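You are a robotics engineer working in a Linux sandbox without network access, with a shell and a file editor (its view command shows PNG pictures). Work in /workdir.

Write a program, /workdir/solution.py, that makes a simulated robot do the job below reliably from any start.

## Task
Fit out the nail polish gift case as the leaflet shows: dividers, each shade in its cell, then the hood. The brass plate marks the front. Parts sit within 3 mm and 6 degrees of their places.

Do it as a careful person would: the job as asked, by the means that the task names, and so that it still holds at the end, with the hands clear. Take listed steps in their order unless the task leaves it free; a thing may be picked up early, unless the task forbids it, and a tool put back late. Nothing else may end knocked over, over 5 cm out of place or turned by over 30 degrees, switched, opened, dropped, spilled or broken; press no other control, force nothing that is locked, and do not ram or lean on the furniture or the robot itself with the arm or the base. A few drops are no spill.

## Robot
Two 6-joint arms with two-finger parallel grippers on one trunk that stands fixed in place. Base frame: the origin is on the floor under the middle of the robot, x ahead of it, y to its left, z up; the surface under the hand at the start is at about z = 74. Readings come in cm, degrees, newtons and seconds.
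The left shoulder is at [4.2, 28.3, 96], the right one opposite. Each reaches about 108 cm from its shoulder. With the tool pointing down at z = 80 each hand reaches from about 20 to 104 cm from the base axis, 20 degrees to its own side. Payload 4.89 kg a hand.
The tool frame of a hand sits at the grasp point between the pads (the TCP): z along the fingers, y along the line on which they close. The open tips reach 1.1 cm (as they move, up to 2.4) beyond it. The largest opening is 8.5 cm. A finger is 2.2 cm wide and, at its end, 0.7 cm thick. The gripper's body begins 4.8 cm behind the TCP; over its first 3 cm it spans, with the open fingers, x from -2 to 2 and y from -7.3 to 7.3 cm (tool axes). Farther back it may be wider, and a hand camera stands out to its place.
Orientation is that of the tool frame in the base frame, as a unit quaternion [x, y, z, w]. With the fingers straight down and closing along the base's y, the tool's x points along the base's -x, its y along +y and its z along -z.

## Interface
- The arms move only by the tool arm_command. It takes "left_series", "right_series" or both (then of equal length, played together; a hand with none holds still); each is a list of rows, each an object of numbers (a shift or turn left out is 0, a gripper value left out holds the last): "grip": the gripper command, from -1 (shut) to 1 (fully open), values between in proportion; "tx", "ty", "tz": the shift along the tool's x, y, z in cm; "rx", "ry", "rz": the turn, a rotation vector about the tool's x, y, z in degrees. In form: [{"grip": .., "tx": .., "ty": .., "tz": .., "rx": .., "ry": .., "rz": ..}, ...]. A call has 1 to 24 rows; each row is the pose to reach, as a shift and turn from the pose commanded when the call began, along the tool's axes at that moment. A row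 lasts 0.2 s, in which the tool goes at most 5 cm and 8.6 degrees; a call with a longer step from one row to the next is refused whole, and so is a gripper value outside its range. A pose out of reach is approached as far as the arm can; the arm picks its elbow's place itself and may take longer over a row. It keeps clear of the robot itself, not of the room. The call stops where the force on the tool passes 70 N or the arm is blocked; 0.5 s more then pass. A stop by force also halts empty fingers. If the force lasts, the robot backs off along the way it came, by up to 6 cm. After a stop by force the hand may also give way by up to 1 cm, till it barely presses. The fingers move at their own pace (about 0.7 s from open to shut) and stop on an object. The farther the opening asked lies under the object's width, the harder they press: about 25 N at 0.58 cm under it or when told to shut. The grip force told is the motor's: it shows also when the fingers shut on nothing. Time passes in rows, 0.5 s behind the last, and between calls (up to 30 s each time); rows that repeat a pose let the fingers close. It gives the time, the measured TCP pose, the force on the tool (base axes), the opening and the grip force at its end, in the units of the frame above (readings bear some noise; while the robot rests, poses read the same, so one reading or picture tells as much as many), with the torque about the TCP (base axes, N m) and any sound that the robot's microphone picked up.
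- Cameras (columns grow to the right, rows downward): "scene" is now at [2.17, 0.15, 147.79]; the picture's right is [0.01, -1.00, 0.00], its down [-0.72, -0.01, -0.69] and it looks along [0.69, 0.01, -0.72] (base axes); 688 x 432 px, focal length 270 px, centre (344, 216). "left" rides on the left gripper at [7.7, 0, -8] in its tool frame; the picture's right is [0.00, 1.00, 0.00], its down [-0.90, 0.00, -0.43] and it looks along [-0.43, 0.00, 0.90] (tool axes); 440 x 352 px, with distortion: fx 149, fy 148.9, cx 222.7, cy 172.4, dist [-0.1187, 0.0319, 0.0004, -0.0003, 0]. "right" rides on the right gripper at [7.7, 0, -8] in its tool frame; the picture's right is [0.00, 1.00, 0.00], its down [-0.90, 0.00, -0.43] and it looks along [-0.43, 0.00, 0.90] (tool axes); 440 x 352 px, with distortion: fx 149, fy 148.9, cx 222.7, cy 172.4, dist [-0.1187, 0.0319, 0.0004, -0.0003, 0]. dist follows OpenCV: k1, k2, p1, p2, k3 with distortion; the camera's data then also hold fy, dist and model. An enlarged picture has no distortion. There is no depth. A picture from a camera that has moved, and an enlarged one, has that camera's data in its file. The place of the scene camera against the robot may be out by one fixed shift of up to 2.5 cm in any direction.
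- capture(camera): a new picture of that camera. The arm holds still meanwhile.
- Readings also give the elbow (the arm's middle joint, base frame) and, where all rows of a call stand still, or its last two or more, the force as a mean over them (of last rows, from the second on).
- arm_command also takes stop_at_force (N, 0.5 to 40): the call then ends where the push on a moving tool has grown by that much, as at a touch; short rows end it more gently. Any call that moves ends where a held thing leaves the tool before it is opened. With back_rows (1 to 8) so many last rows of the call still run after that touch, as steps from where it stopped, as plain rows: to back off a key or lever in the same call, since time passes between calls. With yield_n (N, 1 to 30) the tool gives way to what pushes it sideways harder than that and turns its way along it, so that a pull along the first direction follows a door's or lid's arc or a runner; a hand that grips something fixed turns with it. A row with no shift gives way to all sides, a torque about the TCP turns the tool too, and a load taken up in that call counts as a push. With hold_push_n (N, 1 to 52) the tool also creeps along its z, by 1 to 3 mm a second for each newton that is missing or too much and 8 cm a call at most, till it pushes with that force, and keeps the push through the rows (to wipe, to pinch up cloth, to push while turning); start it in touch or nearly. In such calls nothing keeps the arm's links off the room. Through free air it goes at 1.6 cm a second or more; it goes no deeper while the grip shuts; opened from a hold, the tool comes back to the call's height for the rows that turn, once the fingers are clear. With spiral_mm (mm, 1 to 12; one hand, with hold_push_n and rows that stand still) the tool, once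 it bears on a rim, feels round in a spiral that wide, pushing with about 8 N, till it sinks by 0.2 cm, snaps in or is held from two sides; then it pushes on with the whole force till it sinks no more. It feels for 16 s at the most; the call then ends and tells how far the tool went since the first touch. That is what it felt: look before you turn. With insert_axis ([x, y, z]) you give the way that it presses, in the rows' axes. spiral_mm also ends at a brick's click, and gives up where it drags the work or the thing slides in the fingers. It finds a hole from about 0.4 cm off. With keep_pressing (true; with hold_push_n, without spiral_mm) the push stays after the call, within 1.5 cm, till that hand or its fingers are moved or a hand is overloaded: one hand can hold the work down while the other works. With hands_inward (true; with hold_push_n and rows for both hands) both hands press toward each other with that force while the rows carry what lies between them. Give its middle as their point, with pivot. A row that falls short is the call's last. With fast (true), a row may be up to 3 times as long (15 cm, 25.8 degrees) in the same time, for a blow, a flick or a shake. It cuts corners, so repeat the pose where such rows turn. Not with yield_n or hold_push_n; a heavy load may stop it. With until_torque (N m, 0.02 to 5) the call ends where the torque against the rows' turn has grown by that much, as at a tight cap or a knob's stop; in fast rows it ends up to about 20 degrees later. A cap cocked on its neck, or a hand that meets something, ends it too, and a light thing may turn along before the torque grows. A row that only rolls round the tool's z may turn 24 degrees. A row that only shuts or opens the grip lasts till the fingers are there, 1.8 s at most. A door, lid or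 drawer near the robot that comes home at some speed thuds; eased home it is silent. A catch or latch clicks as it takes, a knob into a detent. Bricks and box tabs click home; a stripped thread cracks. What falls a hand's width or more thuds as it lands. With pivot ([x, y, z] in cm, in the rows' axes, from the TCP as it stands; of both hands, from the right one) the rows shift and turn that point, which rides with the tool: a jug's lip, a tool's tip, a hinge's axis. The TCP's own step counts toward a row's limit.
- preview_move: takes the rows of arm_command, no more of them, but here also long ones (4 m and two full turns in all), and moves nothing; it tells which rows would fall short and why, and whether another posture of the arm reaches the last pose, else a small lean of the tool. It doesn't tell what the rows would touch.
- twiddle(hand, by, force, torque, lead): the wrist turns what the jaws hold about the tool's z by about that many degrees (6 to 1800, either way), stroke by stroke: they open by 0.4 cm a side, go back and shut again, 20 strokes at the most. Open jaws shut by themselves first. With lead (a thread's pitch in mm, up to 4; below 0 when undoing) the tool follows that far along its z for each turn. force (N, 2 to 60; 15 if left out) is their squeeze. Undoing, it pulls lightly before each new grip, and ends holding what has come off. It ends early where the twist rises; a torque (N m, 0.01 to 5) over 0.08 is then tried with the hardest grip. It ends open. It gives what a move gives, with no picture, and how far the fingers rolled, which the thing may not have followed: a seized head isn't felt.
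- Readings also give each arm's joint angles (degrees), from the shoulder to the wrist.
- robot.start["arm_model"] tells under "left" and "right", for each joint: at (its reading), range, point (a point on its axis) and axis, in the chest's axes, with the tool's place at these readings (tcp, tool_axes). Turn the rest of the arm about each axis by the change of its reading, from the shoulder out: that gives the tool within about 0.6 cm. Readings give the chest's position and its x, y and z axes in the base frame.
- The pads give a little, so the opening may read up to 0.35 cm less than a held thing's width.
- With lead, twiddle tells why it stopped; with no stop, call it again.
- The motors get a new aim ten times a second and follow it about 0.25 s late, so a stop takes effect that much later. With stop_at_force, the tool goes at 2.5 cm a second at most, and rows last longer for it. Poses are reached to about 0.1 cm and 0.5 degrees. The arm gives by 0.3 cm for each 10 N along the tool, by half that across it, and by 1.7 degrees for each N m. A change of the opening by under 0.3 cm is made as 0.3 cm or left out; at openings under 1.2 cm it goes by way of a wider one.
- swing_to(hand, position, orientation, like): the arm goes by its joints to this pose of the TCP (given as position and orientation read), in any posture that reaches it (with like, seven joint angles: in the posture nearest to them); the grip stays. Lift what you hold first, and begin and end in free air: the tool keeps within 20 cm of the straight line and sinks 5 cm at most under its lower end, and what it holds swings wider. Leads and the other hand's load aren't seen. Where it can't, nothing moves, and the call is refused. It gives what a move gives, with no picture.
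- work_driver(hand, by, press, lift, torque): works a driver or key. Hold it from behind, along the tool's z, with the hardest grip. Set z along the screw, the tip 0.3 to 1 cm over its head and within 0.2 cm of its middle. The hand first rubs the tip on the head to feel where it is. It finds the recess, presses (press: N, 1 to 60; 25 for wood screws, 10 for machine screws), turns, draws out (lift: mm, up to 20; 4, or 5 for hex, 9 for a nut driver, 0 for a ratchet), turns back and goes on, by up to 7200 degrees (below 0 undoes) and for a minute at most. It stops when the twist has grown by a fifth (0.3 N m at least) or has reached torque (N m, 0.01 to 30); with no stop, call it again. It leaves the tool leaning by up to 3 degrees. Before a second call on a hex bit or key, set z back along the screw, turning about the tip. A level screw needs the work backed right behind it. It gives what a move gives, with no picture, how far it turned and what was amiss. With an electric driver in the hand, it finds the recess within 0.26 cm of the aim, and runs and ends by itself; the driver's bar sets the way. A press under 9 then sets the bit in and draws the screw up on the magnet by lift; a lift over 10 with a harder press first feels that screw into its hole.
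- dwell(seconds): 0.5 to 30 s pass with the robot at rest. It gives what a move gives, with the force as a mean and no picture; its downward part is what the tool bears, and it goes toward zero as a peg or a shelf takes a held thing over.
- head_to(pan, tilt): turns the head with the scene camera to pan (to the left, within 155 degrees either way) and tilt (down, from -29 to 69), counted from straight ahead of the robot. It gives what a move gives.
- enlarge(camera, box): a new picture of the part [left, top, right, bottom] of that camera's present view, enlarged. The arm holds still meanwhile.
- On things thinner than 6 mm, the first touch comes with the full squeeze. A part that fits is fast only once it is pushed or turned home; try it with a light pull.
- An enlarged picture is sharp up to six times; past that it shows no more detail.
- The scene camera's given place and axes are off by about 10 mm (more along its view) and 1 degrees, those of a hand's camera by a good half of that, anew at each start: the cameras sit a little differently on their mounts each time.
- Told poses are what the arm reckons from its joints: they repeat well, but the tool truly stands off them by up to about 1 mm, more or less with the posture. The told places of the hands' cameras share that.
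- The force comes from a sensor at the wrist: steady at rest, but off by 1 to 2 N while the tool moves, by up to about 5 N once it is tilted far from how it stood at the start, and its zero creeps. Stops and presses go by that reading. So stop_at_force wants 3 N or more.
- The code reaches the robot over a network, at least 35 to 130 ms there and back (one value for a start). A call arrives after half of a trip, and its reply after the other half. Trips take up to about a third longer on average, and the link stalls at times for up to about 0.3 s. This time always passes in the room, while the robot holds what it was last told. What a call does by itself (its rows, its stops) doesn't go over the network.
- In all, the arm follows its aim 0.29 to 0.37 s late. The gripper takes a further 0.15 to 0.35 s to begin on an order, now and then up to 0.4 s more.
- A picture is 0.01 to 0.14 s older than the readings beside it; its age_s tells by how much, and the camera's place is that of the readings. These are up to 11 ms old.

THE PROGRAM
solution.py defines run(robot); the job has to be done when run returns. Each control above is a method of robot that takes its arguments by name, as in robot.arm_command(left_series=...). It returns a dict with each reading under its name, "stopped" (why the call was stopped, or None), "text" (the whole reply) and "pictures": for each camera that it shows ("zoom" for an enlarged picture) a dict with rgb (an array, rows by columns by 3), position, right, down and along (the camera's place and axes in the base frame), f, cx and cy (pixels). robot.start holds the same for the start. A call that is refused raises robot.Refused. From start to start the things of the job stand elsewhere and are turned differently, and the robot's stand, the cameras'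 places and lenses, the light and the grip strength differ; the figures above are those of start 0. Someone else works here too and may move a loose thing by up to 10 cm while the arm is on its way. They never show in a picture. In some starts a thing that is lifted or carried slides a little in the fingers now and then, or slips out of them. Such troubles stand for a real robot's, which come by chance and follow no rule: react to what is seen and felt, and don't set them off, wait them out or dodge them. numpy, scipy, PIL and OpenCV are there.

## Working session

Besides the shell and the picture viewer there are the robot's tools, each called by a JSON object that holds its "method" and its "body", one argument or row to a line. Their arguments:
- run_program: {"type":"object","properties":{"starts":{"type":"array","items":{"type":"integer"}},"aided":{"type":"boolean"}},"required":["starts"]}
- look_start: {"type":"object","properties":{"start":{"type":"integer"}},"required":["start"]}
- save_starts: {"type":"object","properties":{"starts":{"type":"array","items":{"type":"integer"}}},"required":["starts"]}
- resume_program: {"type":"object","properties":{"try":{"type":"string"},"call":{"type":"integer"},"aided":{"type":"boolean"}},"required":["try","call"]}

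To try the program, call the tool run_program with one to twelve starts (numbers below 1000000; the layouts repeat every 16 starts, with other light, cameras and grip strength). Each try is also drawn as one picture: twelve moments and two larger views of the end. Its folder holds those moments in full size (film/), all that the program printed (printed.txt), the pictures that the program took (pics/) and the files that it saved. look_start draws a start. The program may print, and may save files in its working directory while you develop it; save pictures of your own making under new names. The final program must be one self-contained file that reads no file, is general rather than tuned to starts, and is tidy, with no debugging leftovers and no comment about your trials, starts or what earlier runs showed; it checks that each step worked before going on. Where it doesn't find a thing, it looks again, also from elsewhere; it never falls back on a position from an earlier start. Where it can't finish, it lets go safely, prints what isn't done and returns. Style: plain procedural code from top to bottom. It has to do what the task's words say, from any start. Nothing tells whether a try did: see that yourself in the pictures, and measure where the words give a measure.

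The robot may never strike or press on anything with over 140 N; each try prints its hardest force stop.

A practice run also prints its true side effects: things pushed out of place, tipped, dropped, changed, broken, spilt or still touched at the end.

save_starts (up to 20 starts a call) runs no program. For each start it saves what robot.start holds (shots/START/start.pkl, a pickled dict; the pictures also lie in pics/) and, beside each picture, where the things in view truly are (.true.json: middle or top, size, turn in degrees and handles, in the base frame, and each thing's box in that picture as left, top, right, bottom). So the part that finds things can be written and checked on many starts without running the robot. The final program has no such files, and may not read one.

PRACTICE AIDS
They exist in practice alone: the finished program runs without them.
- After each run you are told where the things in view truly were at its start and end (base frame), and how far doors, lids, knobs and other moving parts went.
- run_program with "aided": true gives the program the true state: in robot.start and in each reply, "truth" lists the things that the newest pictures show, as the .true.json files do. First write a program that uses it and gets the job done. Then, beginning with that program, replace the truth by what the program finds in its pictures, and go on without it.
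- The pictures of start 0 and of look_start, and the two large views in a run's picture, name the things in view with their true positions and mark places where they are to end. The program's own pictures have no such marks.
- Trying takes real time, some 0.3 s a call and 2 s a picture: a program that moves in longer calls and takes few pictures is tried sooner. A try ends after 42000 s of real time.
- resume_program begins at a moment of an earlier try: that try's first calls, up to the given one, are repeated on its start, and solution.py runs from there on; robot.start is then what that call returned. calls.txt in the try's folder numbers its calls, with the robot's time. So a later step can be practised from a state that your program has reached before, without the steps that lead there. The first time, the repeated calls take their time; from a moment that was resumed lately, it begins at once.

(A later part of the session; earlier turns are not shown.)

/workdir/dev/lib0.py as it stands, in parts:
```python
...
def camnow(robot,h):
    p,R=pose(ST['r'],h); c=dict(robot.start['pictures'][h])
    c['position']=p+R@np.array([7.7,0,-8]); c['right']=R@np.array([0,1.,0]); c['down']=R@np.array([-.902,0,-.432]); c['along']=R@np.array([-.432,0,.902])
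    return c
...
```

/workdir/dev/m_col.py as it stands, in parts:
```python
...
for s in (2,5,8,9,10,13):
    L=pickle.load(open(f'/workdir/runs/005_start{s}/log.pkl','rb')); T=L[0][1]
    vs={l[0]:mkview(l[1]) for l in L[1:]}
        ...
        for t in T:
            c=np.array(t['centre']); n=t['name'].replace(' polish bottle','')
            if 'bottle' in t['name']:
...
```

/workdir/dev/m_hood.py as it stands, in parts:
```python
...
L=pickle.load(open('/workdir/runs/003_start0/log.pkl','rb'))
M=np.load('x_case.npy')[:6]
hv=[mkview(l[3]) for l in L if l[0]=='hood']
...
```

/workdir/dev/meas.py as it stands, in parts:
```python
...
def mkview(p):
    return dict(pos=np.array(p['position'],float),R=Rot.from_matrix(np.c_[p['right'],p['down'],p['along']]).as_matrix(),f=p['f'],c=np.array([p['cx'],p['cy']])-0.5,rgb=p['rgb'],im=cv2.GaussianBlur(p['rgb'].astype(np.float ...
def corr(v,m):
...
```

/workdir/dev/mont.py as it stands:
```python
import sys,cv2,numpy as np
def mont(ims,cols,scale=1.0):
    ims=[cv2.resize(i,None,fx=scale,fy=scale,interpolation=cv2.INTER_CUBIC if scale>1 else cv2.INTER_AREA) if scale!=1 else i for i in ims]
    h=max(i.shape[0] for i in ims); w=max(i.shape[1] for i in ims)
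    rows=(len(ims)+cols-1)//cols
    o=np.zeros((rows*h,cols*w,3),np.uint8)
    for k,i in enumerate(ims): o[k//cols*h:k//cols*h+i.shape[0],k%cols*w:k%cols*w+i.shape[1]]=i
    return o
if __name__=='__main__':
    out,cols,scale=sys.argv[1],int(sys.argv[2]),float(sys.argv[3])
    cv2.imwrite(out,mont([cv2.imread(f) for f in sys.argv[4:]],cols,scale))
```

View /workdir/dev/a.png

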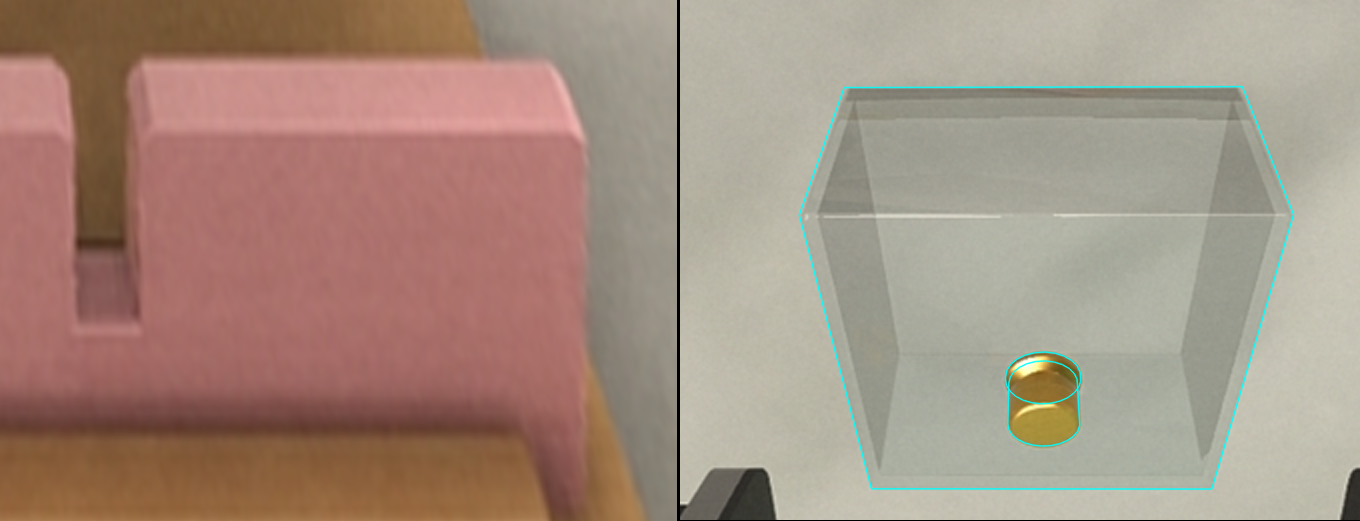

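View /workdir/dev/b.png

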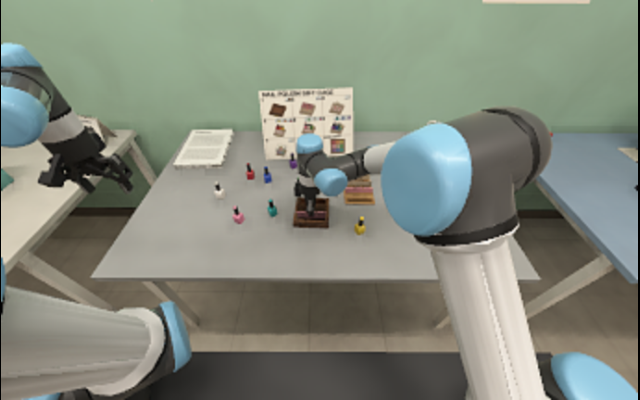

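```bash
cd /workdir/dev
cat > src/a_base.py <<'EOF'
"""Fit out the nail polish gift case: the dividers, each shade in its cell, then the hood.

Lengths are in cm and angles in degrees. A pose is a 4 x 4 matrix; a thing's own frame lies in the
middle of its foot, with z up. The case's front, where the brass plate sits, faces along its -y.
"""
from types import SimpleNamespace

import cv2
import numpy as np
from scipy.spatial.transform import Rotation

HANDS = ("right", "left")
UP = np.array([0.0, 0.0, 1.0])
job = SimpleNamespace()


class Setback(Exception):
    """A step did not work out; it may be tried again."""


# ------------------------------------------------------------------ geometry

def unit(v):
    return v / np.linalg.norm(v, axis=-1, keepdims=True)


def wrap(angle, period=360.0):
    return (angle + period / 2) % period - period / 2


def turn(rotvec):
    return cv2.Rodrigues(np.radians(np.asarray(rotvec, float)))[0]


def rotvec(R):
    return Rotation.from_matrix(R).as_rotvec(degrees=True)


def pose(p=(0, 0, 0), R=np.eye(3)):
    T = np.eye(4)
    T[:3, :3], T[:3, 3] = R, p
    return T


def upright(x, y, z, yaw=0.0):
    return pose((x, y, z), turn(yaw * UP))


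def inverse(T):
    return pose(-T[:3, :3].T @ T[:3, 3], T[:3, :3].T)


def apply(T, points):
    return np.asarray(points) @ T[:3, :3].T + T[:3, 3]


def raised(T, dz):
    return pose((0, 0, dz)) @ T


def backed(T, distance):
    return T @ pose((0, 0, -distance))


def yaw_of(T):
    return np.degrees(np.arctan2(-T[0, 1], T[1, 1]))


def angle_between(A, B):
    return np.degrees(np.arccos(np.clip((np.sum(A[:3, :3] * B[:3, :3]) - 1) / 2, -1, 1)))


def pointing_down(yaw, tilt=0.0):
    """A tool orientation with level closing line; a positive tilt lifts the camera's side."""
    return turn(yaw * UP) @ np.diag([-1.0, 1.0, -1.0]) @ turn([0, tilt, 0])


def grid(xs, ys, zs):
    return np.stack(np.meshgrid(xs, ys, zs, indexing="ij"), -1).reshape(-1, 3).astype(float)


def square(half, z):
    return np.array([[half, half, z], [-half, half, z], [-half, -half, z], [half, -half, z]])


def circle(radius, z, count=24):
    a = np.arange(count) * 2 * np.pi / count
    return np.c_[radius * np.cos(a), radius * np.sin(a), np.full(count, z)]


def rounded_square(half, radius, z):
    rim = circle(radius, z, 8)
    return np.vstack([rim + corner for corner in square(half - radius, 0)])


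def solid(x0, x1, y0, y1, z0, z1, rounding=0.0):
    return [(x0 + x1) / 2, (y0 + y1) / 2, (z0 + z1) / 2,
            abs(x1 - x0) / 2, abs(y1 - y0) / 2, abs(z1 - z0) / 2, rounding]


def gap(points, T, solids):
    """Distance of each point from the nearest of a thing's solids; below zero inside one."""
    d = np.abs(apply(inverse(T), points)[..., None, :] - solids[:, :3]) - solids[:, 3:6]
    dx, dy, dz = d[..., 0] + solids[:, 6], d[..., 1] + solids[:, 6], d[..., 2]
    flat = np.hypot(np.maximum(dx, 0), np.maximum(dy, 0)) + np.minimum(np.maximum(dx, dy), 0) - solids[:, 6]
    return (np.hypot(np.maximum(flat, 0), np.maximum(dz, 0)) + np.minimum(np.maximum(flat, dz), 0)).min(-1)


# ------------------------------------------------------------------ the parts

CASE_FLOOR, CASE_LEDGE, CASE_RIM = 0.6, 2.2, 3.2
GROOVE, CELL = 1.82, 3.65
RACK_FLOOR, RACK_PITCH = 0.6, 4.0
LEAFLET_LEAN = pose(R=turn([0, 30, 0]))
SHADES = ("red", "orange", "yellow", "pink", "white", "green", "purple", "blue", "teal")

# Hue and its tolerance, then the ranges of saturation and of brightness (the table's is 1).
PAINTS = {
    "red": (357, 11, 0.46, 2, 0.3, 9), "orange": (21, 9, 0.6, 2, 0.66, 9), "yellow": (49, 10, 0.42, 2, 0.6, 9),
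    "pink": (338, 13, 0.2, 0.6, 0.7, 9), "white": (0, 999, -1, 0.14, 1.06, 9), "green": (122, 22, 0.28, 2, 0.3, 9),
    "purple": (273, 18, 0.3, 2, 0.3, 9), "blue": (228, 16, 0.35, 2, 0.3, 9), "teal": (180, 18, 0.35, 2, 0.3, 9),
    "rose": (354, 14, 0.16, 0.55, 0.5, 9), "cream": (38, 14, 0.1, 0.36, 0.66, 9), "wood": (22, 14, 0.22, 0.8, 0.1, 0.95),
    "brass": (45, 13, 0.34, 2, 0.3, 9), "black": (0, 999, -1, 0.45, -1, 0.42), "grey": (0, 999, -1, 0.14, 0.55, 1.3),
    "paper": (0, 999, -1, 0.17, 1.15, 9),
}

# Convex pieces that make up each outline, with their paint; None is the thing's own paint.
PIECES = {
    "case": [(np.vstack([square(6.46, 0), square(6.46, 2.2)]), None),
             (np.vstack([square(6.08, 1), square(6.08, 3.16)]), None)],
    "divider": [(np.vstack([grid([-5.5, 5.5], [-0.2, 0.2], [0.15, 2.85]),
                            grid([-5.43, 5.43], [-0.195, 0.195], [0.01, 2.99])]), None)],
    "bottle": [(np.vstack([rounded_square(1.35, 0.48, 0), rounded_square(1.5, 0.48, 0.18),
                           rounded_square(1.5, 0.48, 3.29), rounded_square(1.24, 0.48, 3.74)]), None),
               (np.vstack([circle(0.777, 3.8), circle(0.74, 7.46)]), "black")],
    "hood": [(np.vstack([square(6.44, 0), square(6.44, 6.8)]), "glass"),
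             (np.vstack([circle(1.2, 6.83), circle(1.2, 6.93)]), None),
             (np.vstack([circle(1.09, 7.1), circle(1.09, 8.7)]), None)],
    "leaflet": [(apply(LEAFLET_LEAN, grid([0], [-21.15, 21.15], [0.2, 30.4])), None)],
}

SOLIDS = {kind: np.array(solids) for kind, solids in {
    "case": [solid(-6.46, 6.46, -6.46, 6.46, 0, CASE_FLOOR),
             solid(-6.46, 6.46, 5.28, 6.2, 0, CASE_RIM), solid(-6.46, 6.46, -5.28, -6.2, 0, CASE_RIM),
             solid(5.28, 6.2, -6.46, 6.46, 0, CASE_RIM), solid(-5.28, -6.2, -6.46, 6.46, 0, CASE_RIM)],
    "divider": [solid(-5.5, 5.5, -0.2, 0.2, 0, 3)],
    "bottle": [solid(-1.5, 1.5, -1.5, 1.5, 0, 3.7, 0.48), solid(-0.78, 0.78, -0.78, 0.78, 3.7, 7.5, 0.78)],
    "hood": [solid(-6.44, 6.44, -6.44, 6.44, 0, 6.8), solid(-1.1, 1.1, -1.1, 1.1, 6.8, 8.8, 1.1)],
    "rack": [solid(-6, 6, -8.6, 8.6, 0, 1.3)],
    "leaflet": [solid(-1, 25, -22.5, 22.5, -2, 31.5)],
}.items()}

# Points at which a thing shows a paint (weight above zero) or does not (below zero).
PROBES = {
    "case": [(np.vstack([grid([-5.8, 5.8], np.linspace(-5.8, 5.8, 7), [1.2, 3.2]),
                         grid(np.linspace(-5.8, 5.8, 7), [-5.8, 5.8], [1.2, 3.2])]), None, 1.0),
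             (np.vstack([grid([-7.8, 7.8], np.linspace(-6, 6, 4), [0, 3.2]),
                         grid(np.linspace(-6, 6, 4), [-7.8, 7.8], [0, 3.2])]), None, -0.8)],
    "divider": [(grid([-5, -3.8, -2.6, -1, 0, 1, 2.6, 3.8, 5], [0], [1.3, 2.1, 2.9]), None, 1.0),
                (grid([-6.3, 6.3], [0], [1.3, 2.9]), None, -0.6),
                (grid([-4, 0, 4], [-0.6, 0.6], [3.1]), None, -0.5)],
    "bottle": [(np.vstack([grid([-1.15, 1.15], [0.3], [0.8, 1.9, 3]),
                           grid([-0.6, 0, 0.6], [1.1], [0.8, 1.9, 3])]), None, 1.0),
               (grid([-0.4, 0, 0.4], [0.6], [4.6, 5.6, 6.6]), "black", 0.8),
               (grid([-2.6, 2.6], [0], [0.8, 1.9, 3]), None, -0.6)],
    "hood": [(np.vstack([circle(0.75, 8.7, 6), circle(0.75, 7.4, 6)]), None, 1.0),
             (circle(2.6, 7.6, 12), "grey", 0.9)],
    "leaflet": [(apply(LEAFLET_LEAN, np.vstack([grid([0], [-20.2, 20.2], np.linspace(1, 29, 8)),
                                                grid([0], np.linspace(-19, 19, 10), [1, 29.7])])), None, 1.0),
                (apply(LEAFLET_LEAN, np.vstack([grid([0], [-22.5, 22.5], np.linspace(1, 29, 8)),
                                                grid([0], np.linspace(-19, 19, 10), [-1.2, 31.8])])), None, -0.9)],
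}


def add_thing(name, kind, paint):
    job.things[name] = SimpleNamespace(name=name, kind=kind, paint=paint, T=None, seat=None, hand=None, grip=None)


def pose_of(thing):
    """Where a thing is: in a hand, in its seat in the case, or on its own; None if unknown."""
    if thing.hand:
        return tool(thing.hand) @ inverse(thing.grip)
    if thing.seat is not None:
        return job.case.T @ thing.seat
    return thing.T


def obstacles(skip=()):
    """The pose and solids of every known thing that no hand holds."""
    found = []
    for thing in job.things.values():
        if thing not in skip and not thing.hand and pose_of(thing) is not None:
            T = pose_of(thing)
            found.append((T @ LEAFLET_LEAN if thing.kind == "leaflet" else T, SOLIDS[thing.kind]))
    return found


def held_by(hand):
    return next((thing for thing in job.things.values() if thing.hand == hand), None)


# ------------------------------------------------------------------ the robot's body

OPEN_WIDTH = 8.5
LONGEST_SPAN = 80.9
ROLL_LIMIT = 166.0
CAMERA_PLACE = pose((7.6, 0, -8), turn([0, -25.6, 0]) @ turn([0, 0, 90]))


def tool(hand):
    reading = job.reading
    return pose(reading[hand + "_position"], Rotation.from_quat(reading[hand + "_orientation"]).as_matrix())


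def opening(hand):
    return job.reading[hand + "_width"]


def fingertip(width):
    """How far the fingertips reach beyond the TCP at this opening."""
    return 2.4 - 5.7 + np.sqrt(5.7 ** 2 - (width / 2 - 0.6) ** 2)


def hand_solids(width):
    """The hand as boxes in the tool frame; the first four are the ends of the fingers."""
    tip, y = fingertip(width), width / 2
    rows = [(1.1, y, y + 0.8, tip - 2.4, tip), (1.1, y, y + 1.35, tip - 4.0, tip - 2.4),
            (1.9, y + 0.2, y + 2.7, tip - 5.8, tip - 4.0), (2.0, y, 5.2 + y / 2, -8.0, tip - 5.8)]
    boxes = [solid(-x, x, side * y0, side * y1, z0, z1) for x, y0, y1, z0, z1 in rows for side in (1, -1)]
    return np.array(boxes + [solid(-3.2, 3.2, -6.8, 6.8, -11, -6.6), solid(-4.2, 4.2, -4.2, 4.2, -19, -11),
                             solid(3, 10.8, -2.4, 2.4, -12.5, -7.0)])


def hand_skin(width):
    """Points on the hand's surface, and the room that each should keep from other things."""
    width = round(width, 1)
    if width not in job.skins:
        points, room = [], []
        for i, box in enumerate(hand_solids(width)):
            spacing = 0.6 if i < 4 else 1.4
            inner = grid(*[np.linspace(-1, 1, int(2 * half / spacing) + 2) for half in box[3:6]])
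            inner = inner[np.abs(inner).max(1) > 0.999]
            points.append(box[:3] + inner * box[3:6])
            room.append(np.full(len(inner), 0.15 if i < 4 else 0.6))
        job.skins[width] = np.vstack(points), np.concatenate(room)
    return job.skins[width]


def arm_shape(hand, T):
    """The distance from shoulder to wrist, the arm's heading, the wrist's roll and the wrist's joints."""
    side = 1 if hand == "right" else -1
    x, z = T[:3, 0], T[:3, 2]
    centre = T[:3, 3] - 24.2 * z
    reach = centre - job.shoulder[hand]
    heading = np.arctan2(reach[1], reach[0]) - side * np.arcsin(min(1.0, 13.4 / np.hypot(*reach[:2])))
    across = np.array([-np.sin(heading), np.cos(heading), 0.0])
    out = unit(np.cross(z, across))
    joints = np.array([centre, centre - 10 * out, centre - 10 * out - side * 13.4 * across])
    roll = np.arctan2(np.cross(out, x) @ z, -out @ x)
    return np.linalg.norm(joints[2] - job.shoulder[hand]), np.degrees(heading), np.degrees(roll), joints


def reachable(hand, T):
    span, _, roll, _ = arm_shape(hand, T)
    return 30 < span < LONGEST_SPAN and abs(roll) < ROLL_LIMIT


def clearance(hand, T, width, others):
    """The room to spare between hand and wrist at this pose, and the table and the other things."""
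    skin, room = hand_skin(width)
    points = np.vstack([apply(T, skin), arm_shape(hand, T)[3]])
    room = np.r_[room, 8.0, 8.0, 8.0]
    least = (points[:, 2] - job.table - room).min()
    for place, solids in others:
        size = np.linalg.norm(np.abs(solids[:, :3]) + solids[:, 3:6], axis=1).max()
        near = np.linalg.norm(points - place[:3, 3], axis=1) - room < size + 2
        if near.any():
            least = min(least, (gap(points[near], place, solids) - room[near]).min())
    return least
EOF
cat > src/b_vision.py <<'EOF'


# ------------------------------------------------------------------ pictures

def eye(view):
    return view.told @ job.mount[view.camera]


def project(view, points, camera_pose=None):
    """Pixel places and depths of points."""
    q = apply(inverse(eye(view) if camera_pose is None else camera_pose), points)
    depth = np.maximum(q[..., 2], 0.1)
    x, y = q[..., 0] / depth, q[..., 1] / depth
    k1, k2, p1, p2, k3 = view.dist
    r2 = x * x + y * y
    bend = 1 + r2 * (k1 + r2 * (k2 + r2 * k3))
    flat = np.stack([x * bend + 2 * p1 * x * y + p2 * (r2 + 2 * x * x),
                     y * bend + 2 * p2 * x * y + p1 * (r2 + 2 * y * y)], -1)
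    return flat * view.focal + view.centre, depth


def on_plane(view, pixels, z):
    """The points at height z that these pixels show."""
    flat = (np.asarray(pixels, float) - view.centre) / view.focal
    flat = cv2.undistortPoints(flat.reshape(-1, 1, 2), np.eye(3), view.dist).reshape(-1, 2)
    camera = eye(view)
    rays = np.c_[flat, np.ones(len(flat))] @ camera[:3, :3].T
    return camera[:3, 3] + rays * ((z - camera[2, 3]) / np.minimum(rays[:, 2:], -1e-3))


def in_picture(view, pixels, margin=0):
    return np.all((pixels > margin) & (pixels < view.size - 1 - margin), axis=-1)


def sample(image, pixels):
    flat = np.clip(pixels, -9, 9999).reshape(-1, 2).astype(np.float32)
    padded = np.vstack([flat, np.zeros((-len(flat) % 1024, 2), np.float32)]).reshape(-1, 1024, 2)
    values = cv2.remap(image, padded, None, cv2.INTER_LINEAR)
    return values.reshape(-1, *image.shape[2:])[:len(flat)].reshape(pixels.shape[:-1] + image.shape[2:])


def lens(picture, camera):
    axes = Rotation.from_matrix(np.c_[picture["right"], picture["down"], picture["along"]]).as_matrix()
    return SimpleNamespace(
        camera=camera, told=pose(picture["position"], axes), size=np.array(picture["rgb"].shape[1::-1]),
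        focal=np.array([picture["f"], picture.get("fy", picture["f"])], float),
        centre=np.array([picture["cx"], picture["cy"]]) - 0.5, dist=np.array(picture.get("dist", np.zeros(5)), float))


def make_view(picture, camera):
    """A picture with its camera's data, its colours scaled so that the table is a grey of brightness 1."""
    view = lens(picture, camera)
    rgb = cv2.GaussianBlur(picture["rgb"].astype(np.float32), (0, 0), 0.7)
    pixels = grid(np.arange(4, view.size[0] - 2, 8), np.arange(4, view.size[1] - 2, 8), [0])[:, :2]
    spots, colours = on_plane(view, pixels, job.table), sample(rgb, pixels)
    plain = (np.ptp(colours, axis=1) < 0.24 * colours.max(1)) & (colours.max(1) > 75)
    tabletop = plain & (spots[:, 0] > 40) & (spots[:, 0] < 100) & (np.abs(spots[:, 1]) < 60)
    chosen = tabletop if tabletop.sum() > 40 else plain
    view.rgb = rgb / (np.median(colours[chosen], axis=0) if chosen.any() else 150)
    view.hsv = cv2.cvtColor(view.rgb, cv2.COLOR_RGB2HSV)
    view.maps = {}
    view.tool = tool(camera) if camera in HANDS else None
    view.width = opening(camera) if camera in HANDS else None
    return view


def wide_view(camera):
    return make_view(job.robot.capture(camera=camera)["pictures"][camera], camera)


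def close_view(camera, points, margin):
    """An enlarged picture of these points with a margin round them."""
    present = SimpleNamespace(**vars(job.lens[camera]))
    if camera in HANDS:
        present.told = tool(camera) @ CAMERA_PLACE
    pixels, depth = project(present, points)
    middle = (pixels.min(0) + pixels.max(0)) / 2
    half = np.maximum(np.ptp(pixels, axis=0) / 2 + margin * present.focal / depth.mean(), present.size / 12)
    low = np.clip(middle - half, 0, present.size * 5 / 6)
    high = np.clip(middle + half, present.size / 6, present.size)
    reply = job.robot.enlarge(camera=camera, box=[int(round(v)) for v in (*low, *high)])
    return make_view(reply["pictures"]["zoom"], camera)


def corners(thing, T=None):
    return apply(pose_of(thing) if T is None else T, np.vstack([piece for piece, _ in PIECES[thing.kind]]))


def likeness(view, paint):
    """For each pixel, from 0 to 1, how well it matches a paint."""
    if paint not in view.maps:
        hue, spread, s0, s1, v0, v1 = PAINTS[paint]
        h, s, v = np.moveaxis(view.hsv, -1, 0)
        margins = [(spread - np.abs(wrap(h - hue))) / 6, (s - s0) / 0.1, (s1 - s) / 0.1, (v - v0) / 0.14, (v1 - v) / 0.14]
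        view.maps[paint] = np.prod([np.clip(0.5 + m, 0, 1) for m in margins], axis=0).astype(np.float32)
    return view.maps[paint]


def hidden(view, points, thing=None):
    """Which points the hand or another thing hides from this camera."""
    camera = eye(view)[:3, 3]
    rays = points[:, None] + unit(camera - points)[:, None] * np.arange(0.35, 11, 0.4)[:, None]
    blockers = obstacles(skip=(thing, job.hood, job.leaflet))
    covered = np.zeros(len(points), bool)
    if view.tool is not None:
        load = held_by(view.camera)
        if load and load is not thing and load is not job.hood:
            blockers.append((view.tool @ inverse(load.grip), SOLIDS[load.kind]))
        near = camera + unit(points - camera)[:, None] * np.arange(4, 15, 0.5)[:, None]
        ahead = np.arange(4, 15, 0.5) < np.linalg.norm(points - camera, axis=1)[:, None]
        covered |= ((gap(near, view.tool, hand_solids(view.width)[:-1]) < 0.08) & ahead).any(1)
    low, high = rays.min((0, 1)) - 12, rays.max((0, 1)) + 12
    for place, solids in blockers:
        if np.all((place[:3, 3] > low) & (place[:3, 3] < high)):
            covered |= (gap(rays, place, solids) < 0.1).any(1)
    return covered


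# ------------------------------------------------------------------ finding things

def foot_height(thing):
    return job.table + (RACK_FLOOR if thing.kind == "divider" else 0.0)


def scan(view, thing, spots, yaws=(None,)):
    """Score a thing standing at each spot; gives the best score and yaw for each. Yaw None faces the camera."""
    scores = []
    for yaw in yaws:
        toward = eye(view)[:3, 3] - spots
        a = np.arctan2(-toward[:, :1], toward[:, 1:2]) if yaw is None else np.full((1, 1), np.radians(yaw))
        score = np.ones(len(spots))
        for points, paint, weight in PROBES[thing.kind]:
            x, y, z = points.T
            offsets = np.stack([np.cos(a) * x - np.sin(a) * y, np.sin(a) * x + np.cos(a) * y, 0 * a + z], -1)
            match = sample(likeness(view, paint or thing.paint), project(view, spots[:, None] + offsets)[0]).mean(1)
            score *= 1 - abs(weight) * (1 - match if weight > 0 else match)
        scores.append(score)
    return np.max(scores, axis=0), np.array([yaw or 0.0 for yaw in yaws])[np.argmax(scores, axis=0)]


def spots_around(centre, radius, step, z):
    steps = np.arange(-radius, radius + step / 2, step)
    return grid(centre[0] + steps, centre[1] + steps, [z])


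def best_spot(view, thing, spots, yaws=(None,)):
    """The best score and pose of a thing among the spots that are in the picture."""
    spots = spots[in_picture(view, project(view, spots + 2 * UP)[0])]
    if thing is not job.leaflet and job.leaflet.T is not None:
        spots = spots[gap(spots, job.leaflet.T @ LEAFLET_LEAN, SOLIDS["leaflet"]) > -1]
    if not len(spots):
        return 0.0, None
    scores, best_yaws = scan(view, thing, spots, yaws)
    i = scores.argmax()
    top = (scores > 0.95 * scores[i]) & (np.linalg.norm(spots - spots[i], axis=1) < 1.6)
    return scores[i], upright(*spots[top].mean(0), best_yaws[i])


def outline(view, thing, T):
    """Points along the thing's visible edges: their places in its frame, outward normals and paints."""
    pieces = PIECES[thing.kind]
    shapes = [project(view, apply(T, vertices))[0] for vertices, _ in pieces]
    hulls = [cv2.convexHull(shape.astype(np.float32), returnPoints=False)[:, 0] for shape in shapes]
    edges = [(k, vertices[i], vertices[j], paint or thing.paint)
             for k, (vertices, paint) in enumerate(pieces) for i, j in zip(hulls[k], np.roll(hulls[k], -1))]
    if thing.kind == "hood":
        camera = apply(inverse(T), eye(view)[:3, 3])
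        for quarter in range(4):
            wall = apply(upright(0, 0, 0, 90 * quarter), [[6.16, -6, 6.3], [6.16, 6, 6.3], [6.16, 6, 0], [6.16, -6, 0]])
            if camera[:2] @ unit(wall.mean(0)[:2]) < 4.5:
                edges += [(-1, wall[0], wall[1], "glass"), (-1, wall[2], wall[3], "glass")]
    ends = np.array([edge[1:3] for edge in edges])
    flat = project(view, apply(T, ends))[0]
    along = flat[:, 1] - flat[:, 0]
    length = np.minimum(np.linalg.norm(along, axis=1), 1500) + 1e-6
    marks = np.arange(2.0, length.sum(), 4.0)
    which = np.searchsorted(np.cumsum(length), marks)
    share = 1 - (np.cumsum(length)[which] - marks) / length[which]
    points = ends[which, 0] + share[:, None] * (ends[which, 1] - ends[which, 0])
    normals = unit(along[which] @ [[0, -1], [1, 0]])
    pixels = project(view, apply(T, points))[0]
    piece, paints = np.array([edge[0] for edge in edges])[which], np.array([edge[3] for edge in edges])[which]
    inward = np.where((piece < 0)[:, None], points * [1, 1, 0] + 3 * UP,
                      np.array([vertices.mean(0) for vertices, _ in pieces])[piece])
    normals *= np.sign(np.sum(normals * (pixels - project(view, apply(T, inward))[0]), axis=1))[:, None]
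    keep = in_picture(view, pixels, 5)
    for k, (_, paint) in enumerate(pieces):
        if paint != "glass":
            hull = shapes[k][hulls[k]].astype(np.float32)
            keep &= [p == k or cv2.pointPolygonTest(hull, tuple(pixel), True) < -0.5 for p, pixel in zip(piece, pixels)]
    if keep.any():
        keep[keep] = ~hidden(view, apply(T, points[keep]), thing)
    return points[keep], normals[keep], paints[keep]


def edge_marks(view, thing, T, window):
    """Look across the expected outline, up to `window` cm each way, for the edges in the picture."""
    points, normals, paints = outline(view, thing, T)
    if len(points) < 12:
        return None
    pixels, depth = project(view, apply(T, points))
    reach = np.ceil(max(window * view.focal[0] / depth.mean(), 2.0))
    steps = np.arange(-reach - 3, reach + 3.1, 0.5)
    lines = pixels[:, None] + steps[:, None] * normals[:, None]
    tangents = (normals @ [[0, 1], [-1, 0]])[:, None]
    rgb = np.mean([sample(view.rgb, lines + side * tangents) for side in (-2, 0, 2)], axis=0)
    change = rgb[:, 7:-5] - rgb[:, 5:-7]
    strength = np.linalg.norm(change, axis=2)
    score = np.zeros_like(strength)
    for paint in set(paints):
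        rows = paints == paint
        if paint == "glass":
            step = rgb[rows, 10:-2].mean(2) - rgb[rows, 2:-10].mean(2)
            strength[rows] = np.maximum(change[rows].mean(2), 0)
            score[rows] = 3 * np.minimum(strength[rows], np.clip(step, 0, 0.06))
        else:
            match = sample(likeness(view, paint), lines[rows])
            inside = np.maximum(match[:, :-12], match[:, 3:-9])
            score[rows] = strength[rows] * (0.1 + inside) * (1.1 - match[:, 12:])
    score *= 1 - 0.5 * (steps[6:-6] / reach) ** 2
    rows, last = np.arange(len(points)), score.shape[1] - 2
    k = np.clip(score.argmax(1), 1, last)
    for _ in range(3):
        k = np.clip(k + (strength[rows, k + 1] > strength[rows, k]) - (strength[rows, k - 1] > strength[rows, k]), 1, last)
    before, peak, after = strength[rows, k - 1], strength[rows, k], strength[rows, k + 1]
    shift = steps[6:-6][k] + 0.5 * np.clip(0.5 * (before - after) / np.minimum(before - 2 * peak + after, -1e-9), -1, 1)
    found = score.max(1) > 0.012
    return SimpleNamespace(view=view, points=points[found], normals=normals[found], expected=len(points),
                           pixels=(pixels + shift[:, None] * normals)[found], scale=depth[found] / view.focal[0])


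def misfit(marks, T, mount=None):
    """How far, in cm, the thing's outline at pose T lies from each edge mark."""
    camera = None if mount is None else marks.view.told @ mount
    return np.sum((project(marks.view, apply(T, marks.points), camera)[0] - marks.pixels) * marks.normals, 1) * marks.scale


def support(marks, T, mount=None):
    """The share of the outline that has an edge right on it."""
    return np.sum(np.abs(misfit(marks, T, mount)) < np.maximum(0.03, 0.7 * marks.scale)) / marks.expected


def solve(errors, x, spread, tolerance, trust):
    """Robust least squares; x is drawn toward zero as a guess with this spread."""
    for _ in range(4):
        r = errors(x)
        J = np.stack([(errors(x + 1e-3 * e) - r) / 1e-3 for e in np.eye(len(x))], 1)
        weight = trust / max(len(r), 1) / (1 + (r / tolerance) ** 2) ** 1.5
        x = x - np.linalg.solve(J.T @ (weight[:, None] * J) + np.diag(1 / spread ** 2), J.T @ (weight * r) + x / spread ** 2)
    return x


def nudged(T, frame, x):
    """T after a shift and a turn given in another frame."""
    return frame @ pose(x[:3], turn(x[3:6])) @ inverse(frame) @ T


STANDING = np.array([2, 2, 0.03, 0.05, 0.05, 20])


def refine(view, thing, T, window, spread=STANDING, frame=None, start=np.zeros(6)):
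    """Fit the thing's outline to the picture, beginning near T; gives the outline's support and the pose."""
    frame = pose(T[:3, 3]) if frame is None else frame
    x = np.array(start, float)
    for width in np.r_[window * 0.55 ** np.arange(int(np.log(0.1 / window) / np.log(0.55)) + 1), 0.08]:
        marks = edge_marks(view, thing, nudged(T, frame, x), width)
        if marks is None or len(marks.points) < 10:
            return 0.0, T
        x = solve(lambda x: misfit(marks, nudged(T, frame, x)), x, np.asarray(spread), max(0.35 * width, 0.02), 6e4)
    return support(marks, nudged(T, frame, x)), nudged(T, frame, x)


def refine_any_yaw(view, thing, T, window, spread=STANDING):
    """As refine, for a square thing whose yaw is not known."""
    if thing.kind == "hood":
        T = refine(view, SimpleNamespace(kind="knob", paint="brass"), T, window, spread * [1, 1, 1, 1, 1, 1e-3])[1]
        tries = [T @ upright(0, 0, 0, yaw) for yaw in np.arange(0, 90, 2.0)]
        marks = [edge_marks(view, thing, start, 0.12) for start in tries]
        shares = [np.mean(np.abs(misfit(m, start)) < 0.09) * len(m.points) if m and len(m.points) else 0
                  for m, start in zip(marks, tries)]
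        return max((refine(view, thing, tries[i], 0.2, spread) for i in np.argsort(shares)[-3:]), key=lambda fit: fit[0])
    return max((refine(view, thing, T @ upright(0, 0, 0, yaw), window, spread) for yaw in (0, 30, 60)), key=lambda fit: fit[0])
EOF
python3 - <<'EOF'
import re
s=open('src/a_base.py').read()
s=s.replace('''    "leaflet": [(apply(LEAFLET_LEAN, grid([0], [-21.15, 21.15], [0.2, 30.4])), None)],
}
''','''    "leaflet": [(apply(LEAFLET_LEAN, grid([0], [-21.15, 21.15], [0.2, 30.4])), None)],
}
PIECES["knob"] = PIECES["hood"][1:]
''')
open('src/a_base.py','w').write(s)
EOF
cat > src/c_motion.py <<'EOF'


# ------------------------------------------------------------------ moving

SAFE_HEIGHT = 9.8


def command(hand, rows, **options):
    job.reading = job.robot.arm_command(**{hand + "_series": rows}, **options)
    return job.reading["stopped"]


def follow(hand, poses, **options):
    """Send a hand through these poses; gives the reason if it was stopped."""
    origin = tool(hand)
    for first in range(0, len(poses), 21):
        rows = []
        for T in poses[first:first + 21]:
            step = inverse(origin) @ T
            rows.append(dict(zip(("tx", "ty", "tz", "rx", "ry", "rz"), map(float, np.r_[step[:3, 3], rotvec(step[:3, :3])]))))
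        if command(hand, rows, **options):
            return job.reading["stopped"]
        origin = T
    return None


def unwound_yaw(hand, T):
    """The tool's yaw, counted so that turning from one such yaw to another stays in the wrist's range."""
    _, heading, roll, _ = arm_shape(hand, T)
    return heading + roll + wrap(yaw_of(T) - heading - roll)


def between(hand, A, B, shares):
    yaw_a, yaw_b = unwound_yaw(hand, A), unwound_yaw(hand, B)
    lean = turn(-yaw_a * UP) @ A[:3, :3]
    change = rotvec(lean.T @ turn(-yaw_b * UP) @ B[:3, :3])
    return [pose(A[:3, 3] + s * (B[:3, 3] - A[:3, 3]), turn((yaw_a + s * (yaw_b - yaw_a)) * UP) @ lean @ turn(s * change))
            for s in shares]


def paced(hand, path, stride):
    """Rows along a path of poses that start and end gently and keep within a row's limits."""
    effort = [max(np.linalg.norm(B[:3, 3] - A[:3, 3]) / stride,
                  (abs(unwound_yaw(hand, B) - unwound_yaw(hand, A)) if angle_between(A, B) > 90 else angle_between(A, B)) / 7.5,
                  1e-3) for A, B in zip(path, path[1:])]
    total = np.r_[0, np.cumsum(effort)]
    count = int(total[-1] + 2.5) if total[-1] > 0.5 else 1
    speed = np.minimum(np.minimum(np.arange(1, count + 1), np.arange(count, 0, -1)) / 2.5, 1)
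    rows = []
    for mark in np.cumsum(speed) / speed.sum() * total[-1]:
        i = min(np.searchsorted(total, mark, side="right") - 1, len(effort) - 1)
        rows += between(hand, path[i], path[i + 1], [(mark - total[i]) / effort[i]])
    return rows


def move(hand, *path, stride=3.5):
    """Go straight through these poses, in free air."""
    stopped = follow(hand, paced(hand, [tool(hand), *path], stride))
    if stopped:
        raise Setback(f"the {hand} hand was stopped: {stopped}")


def feel(hand, T, force, stride=0.4):
    """Go slowly to T and stop at a touch; gives the distance that is left."""
    start = tool(hand)
    count = int(np.linalg.norm(T[:3, 3] - start[:3, 3]) / stride) + 1
    follow(hand, between(hand, start, T, np.arange(1, count + 1) / count), stop_at_force=force)
    return (T[:3, 3] - tool(hand)[:3, 3]) @ unit(T[:3, 3] - start[:3, 3] + 1e-9)


def set_opening(hand, width):
    if abs(opening(hand) - width) > 0.25:
        command(hand, [{"grip": float(np.clip(2 * width / OPEN_WIDTH - 1, -1, 1))}])


def headroom(hand, T):
    """How far the hand at pose T, with its load, is above the height at which it clears all parts."""
    lowest = apply(T, hand_skin(opening(hand))[0])[:, 2].min()
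    load = held_by(hand)
    if load:
        lowest = min(lowest, corners(load, T @ inverse(load.grip))[:, 2].min())
    return lowest - job.table - SAFE_HEIGHT


def aloft(hand, T):
    """The nearest pose to T that is above all parts, within reach and clear of the leaflet."""
    T = raised(T, max(0.0, -headroom(hand, T)))
    leaflet = obstacles(skip=[thing for thing in job.things.values() if thing is not job.leaflet])
    for _ in range(40):
        span, heading, _, _ = arm_shape(hand, T)
        if span < LONGEST_SPAN + 0.1 and clearance(hand, T, opening(hand), leaflet) > 0:
            break
        T = pose(turn(heading * UP) @ [-0.7, 0, 0]) @ T
    return T


def travel(hand, T):
    """Carry the hand over everything to the pose above T; the other hand makes way first."""
    other = HANDS[1 - HANDS.index(hand)]
    if not job.parked[other]:
        park(other)
    job.parked[hand] = False
    cross(hand, T)


def cross(hand, T):
    start, end = aloft(hand, tool(hand)), aloft(hand, T)
    turning = abs(unwound_yaw(hand, end) - unwound_yaw(hand, start))
    count = int(max(np.linalg.norm(end[:3, 3] - start[:3, 3]) / 5, turning / 15, angle_between(start, end) / 15)) + 1
    move(hand, start, *[aloft(hand, P) for P in between(hand, start, end, np.arange(1, count + 1) / count)])


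def park(hand):
    """Take the hand out to its own side, clear of the work and of the head camera's view."""
    side = -1 if hand == "right" else 1
    cross(hand, pose((42, 54 * side, job.table + 26), pointing_down(40 * side)))
    job.parked[hand] = True


def viewpoints(hand, target, distances):
    """Reachable poses above the parts from which the hand's camera sees the target clear of the fingers."""
    leaflet = [(job.leaflet.T @ LEAFLET_LEAN, SOLIDS["leaflet"])]
    poses = []
    for yaw in range(-180, 180, 20):
        for tilt in (-25, 0, 20, 40):
            R = pointing_down(yaw, tilt)
            for along, aside in ((22, 0), (5, 0), (15, 22), (15, -22)):
                ray = R @ unit(np.array([-np.tan(np.radians(along)), np.tan(np.radians(aside)), 1]))
                for distance in distances:
                    T = pose(target - distance * ray - R @ CAMERA_PLACE[:3, 3], R)
                    if (ray[2] < -0.55 and reachable(hand, T) and headroom(hand, T) > 0
                            and clearance(hand, T, opening(hand), leaflet) > 0.5):
                        poses.append(T)
    return poses
EOF
cat > t_base.py <<'EOF'
import sys,pickle,time
sys.path.insert(0,'/workdir/dev')
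from mont import mont
import glob
src=''.join(open(f).read() for f in sorted(glob.glob('/workdir/dev/src/[a-y]_*.py')))
exec(compile(src,'sol','exec'))
np.set_printoptions(suppress=True,linewidth=170,precision=2)
def overlay(view,items,s=1.5,hand=False):
    im=np.clip(view.rgb[:,:,::-1]*150,0,255).astype(np.uint8); im=cv2.resize(im,None,fx=s,fy=s,interpolation=cv2.INTER_CUBIC)
    def dot(p,c):
        if abs(p).max()<5000: cv2.circle(im,tuple(np.round(((p+.5)*s-.5)*16).astype(int)),14,c,-1,cv2.LINE_AA,4)
    for th,T in items:
        m=edge_marks(view,th,T,0.1)
        for p in project(view,apply(T,outline(view,th,T)[0]))[0]: dot(p,(255,255,0))
        if m:
            for p in m.pixels: dot(p,(0,0,255))
    if hand:
        for b in hand_solids(view.width)[:-2]:
            uv=project(view,apply(view.tool,b[:3]+grid(*[np.linspace(-1,1,5)]*3)*b[3:6]))[0]
            h=cv2.convexHull(np.clip(uv*s,-3000,3000).astype(np.int32)); cv2.polylines(im,[h],True,(0,255,0),1)
    return im
EOF
cat > t1.py <<'EOF'
from t_base import *
job.things={}; job.table=74; job.skins={}; job.mount={c:np.eye(4) for c in('right','left','scene')}
for n,k,p in [('case','case','wood'),('hood','hood','brass'),('leaflet','leaflet','paper'),('d','divider','rose'),('c','divider','cream')]+[(s,'bottle',s) for s in SHADES]: add_thing(n,k,p)
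job.case,job.hood,job.leaflet=[job.things[n] for n in('case','hood','leaflet')]
for s in (2,5,8,9,10,13):
    L=pickle.load(open(f'/workdir/runs/005_start{s}/log.pkl','rb')); T={t['name'].replace(' polish bottle',''):t for t in L[0][1][::-1]}
    vs={l[0]:make_view(l[1],'scene') for l in L[1:]}; job.leaflet.T=None
    t=time.time(); sc,P=best_spot(vs['leaf'],job.leaflet,grid(np.arange(85,120,1.),np.arange(-35,25,1.),[74]),np.arange(-20,21,4.))
    q,P2=refine(vs['leaf'],job.leaflet,P,1.5,[2,2,1.5,1,1,10]); job.leaflet.T=P2
    print(s,'leaf',round(sc,2),P[:3,3],yaw_of(P).round(),round(q,2),P2[:3,3],yaw_of(P2).round(),round(time.time()-t,1))
    o=[]
    for n,tn,st,yw in [(x,x,.5,(None,)) for x in SHADES]+[('case','gift case',1,range(0,90,8)),('hood','clear hood',.5,(None,)),('d','pink divider',.5,(90,)),('c','cream divider',.5,(90,))]:
        th=job.things[n]; t=time.time(); sp=grid(np.arange(42,116,st),np.arange(-66,52,st),[foot_height(th)])
        sc,P=max((best_spot(vs[k],th,sp,yw) for k in 'LR'),key=lambda a:a[0])
        sp=sp[np.linalg.norm(sp-P[:3,3],axis=1)>(5 if n!='case' else 10)]; s2=max(best_spot(vs[k],th,sp,yw)[0] for k in 'LR')
        o.append(f"{n} {sc:.2f}/{s2:.2f} {(P[:2,3]-T[tn]['centre'][:2]).round(1)}")
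    print('   ',' '.join(o),round(time.time()-t,1))
L=pickle.load(open('/workdir/runs/004_start0/log.pkl','rb')); x=np.load('x_case.npy'); job.mount['right']=pose(x[:3],turn(x[3:6])); ims=[]; job.leaflet.T=None
for l in (L[1],L[3],L[4]):
    job.reading=l[2]; v=make_view(l[3],'right'); print(inverse(v.tool@CAMERA_PLACE)@v.told)
    ims.append(overlay(v,[(job.case,upright(63.45,1.86,74,87.4))],1.3,True))
cv2.imwrite('a.png',mont(ims,3))
EOF
python3 t1.py
```

```text
2 leaf 0.85 [103.  -9.  74.] 16.0 0.99 [101.84  -9.36  75.67] 17.0 0.1
    red 0.96/0.03 [1.7 2.3] orange 0.85/0.03 [1.8 2.4] yellow 0.93/0.12 [1.8 1.3] pink 1.00/0.03 [2.7 2. ] white 0.92/0.20 [3.1 2.2] green 0.99/0.05 [1.1 1.9] purple 0.99/0.04 [1.5 2.7] blue 1.00/0.04 [2. 3.] teal 1.00/0.03 [2.5 2.8] case 0.82/0.60 [0.6 1.9] hood 0.92/0.85 [1.6 1.2] d 0.75/0.67 [2.  1.2] c 0.71/0.44 [6. 2.] 0.2
5 leaf 0.77 [117.5  -7.5  74. ] 4.0 0.87 [113.74  -6.58  76.42] 4.0 0.1
    red 1.00/0.06 [7.3 1.5] orange 0.94/0.03 [5.6 1.6] yellow 1.00/0.14 [7.9 1.2] pink 0.99/0.07 [8.4 0.2] white 1.00/0.14 [7.3 1. ] green 1.00/0.04 [6.5 0.2] purple 1.00/0.04 [ 7.8 -0.1] blue 1.00/0.13 [6.8 1.9] teal 0.51/0.04 [7.2 1.7] case 0.82/0.55 [ 5.1 -0.2] hood 0.93/0.70 [ 5.9 -1.5] d 0.75/0.50 [11. -1.] c 0.65/0.61 [ 7.5 -1. ] 0.2
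8 leaf 0.86 [102.    2.5  74. ] -0.0 0.97 [101.04   3.21  73.91] -4.0 0.1
    red 0.95/0.03 [-2.2 -0.3] orange 0.89/0.03 [-2.4  0. ] yellow 0.78/0.12 [-1.4  0.1] pink 1.00/0.08 [-1.5 -0.6] white 0.63/0.16 [-1.7  0.3] green 0.99/0.03 [-2.2 -0.1] purple 0.99/0.06 [-1.4  0.1] blue 1.00/0.04 [-2.2 -0.2] teal 1.00/0.05 [-1.  -0.4] case 0.80/0.57 [-2.9 -0.6] hood 0.91/0.55 [-0.4 -0.2] d 0.75/0.69 [ 3.  -0.5] c 0.69/0.53 [-1.  -0.5] 0.2
9 leaf 0.89 [ 95.  -12.5  74. ] -0.0 0.99 [ 93.32 -12.28  76.08] -1.0 0.1
    red 0.89/0.04 [1.  0.9] orange 0.91/0.03 [1.2 1.3] yellow 0.95/0.13 [1.2 1.4] pink 1.00/0.06 [1. 0.] white 0.93/0.20 [2.2 0.6] green 1.00/0.03 [ 1.8 -0.7] purple 0.98/0.04 [1.5 0.6] blue 1.00/0.05 [1.8 0. ] teal 1.00/0.05 [1.2 0.2] case 0.77/0.54 [-0.3  0.2] hood 0.90/0.77 [ 1.3 -1.2] d 0.75/0.60 [ 1.  -0.8] c 0.72/0.50 [ 1.5 -0.8] 0.2
10 leaf 0.91 [112.5 -17.5  74. ] 8.0 1.0 [109.32 -17.28  76.15] 9.0 0.1
    red 0.97/0.03 [3.1 1.2] orange 0.95/0.03 [2.8 1.7] yellow 0.99/0.13 [3.1 1.6] pink 1.00/0.05 [3.7 2.1] white 0.90/0.14 [3.2 1.3] green 1.00/0.04 [3.5 1.2] purple 1.00/0.08 [2.  1.4] blue 1.00/0.04 [3.3 1.5] teal 1.00/0.05 [1.8 1.4] case 0.85/0.52 [1.8 0.7] hood 0.92/0.77 [ 4.3 -0.5] d 0.75/0.58 [7.5 0.8] c 0.69/0.61 [3.5 0.5] 0.3
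13 leaf 0.84 [108.  -5.  74.] -4.0 0.97 [103.77  -4.58  76.48] -4.0 0.1
    red 1.00/0.04 [ 3.  -0.9] orange 0.91/0.03 [4.3 0. ] yellow 1.00/0.15 [4.7 0. ] pink 0.99/0.03 [ 4.6 -0.3] white 0.86/0.15 [ 3.3 -0.2] green 0.99/0.04 [ 3.6 -0.2] purple 0.99/0.04 [ 3.8 -0.7] blue 1.00/0.03 [ 4.4 -1.5] teal 0.98/0.04 [ 3.3 -0.9] case 0.82/0.54 [ 3.4 -0.9] hood 0.93/0.80 [ 2.5 -2. ] d 0.75/0.54 [ 7.5 -1.2] c 0.70/0.61 [ 3.5 -1.5] 0.2
[[ 1.   -0.   -0.    0.04]
 [ 0.    1.   -0.    0.01]
 [ 0.    0.    1.    0.04]
 [ 0.    0.    0.    1.  ]]
[[ 1.    0.   -0.    0.05]
 [-0.    1.   -0.   -0.01]
 [ 0.    0.    1.    0.04]
 [ 0.    0.    0.    1.  ]]
[[ 1.    0.   -0.    0.06]
 [-0.    1.   -0.    0.  ]
 [ 0.    0.    1.    0.04]
 [ 0.    0.    0.    1.  ]]sol:436: RuntimeWarning: Mean of empty slice.
numpy/_core/_methods.py:136: RuntimeWarning: invalid value encountered in divide
  ret = um.true_divide(
```

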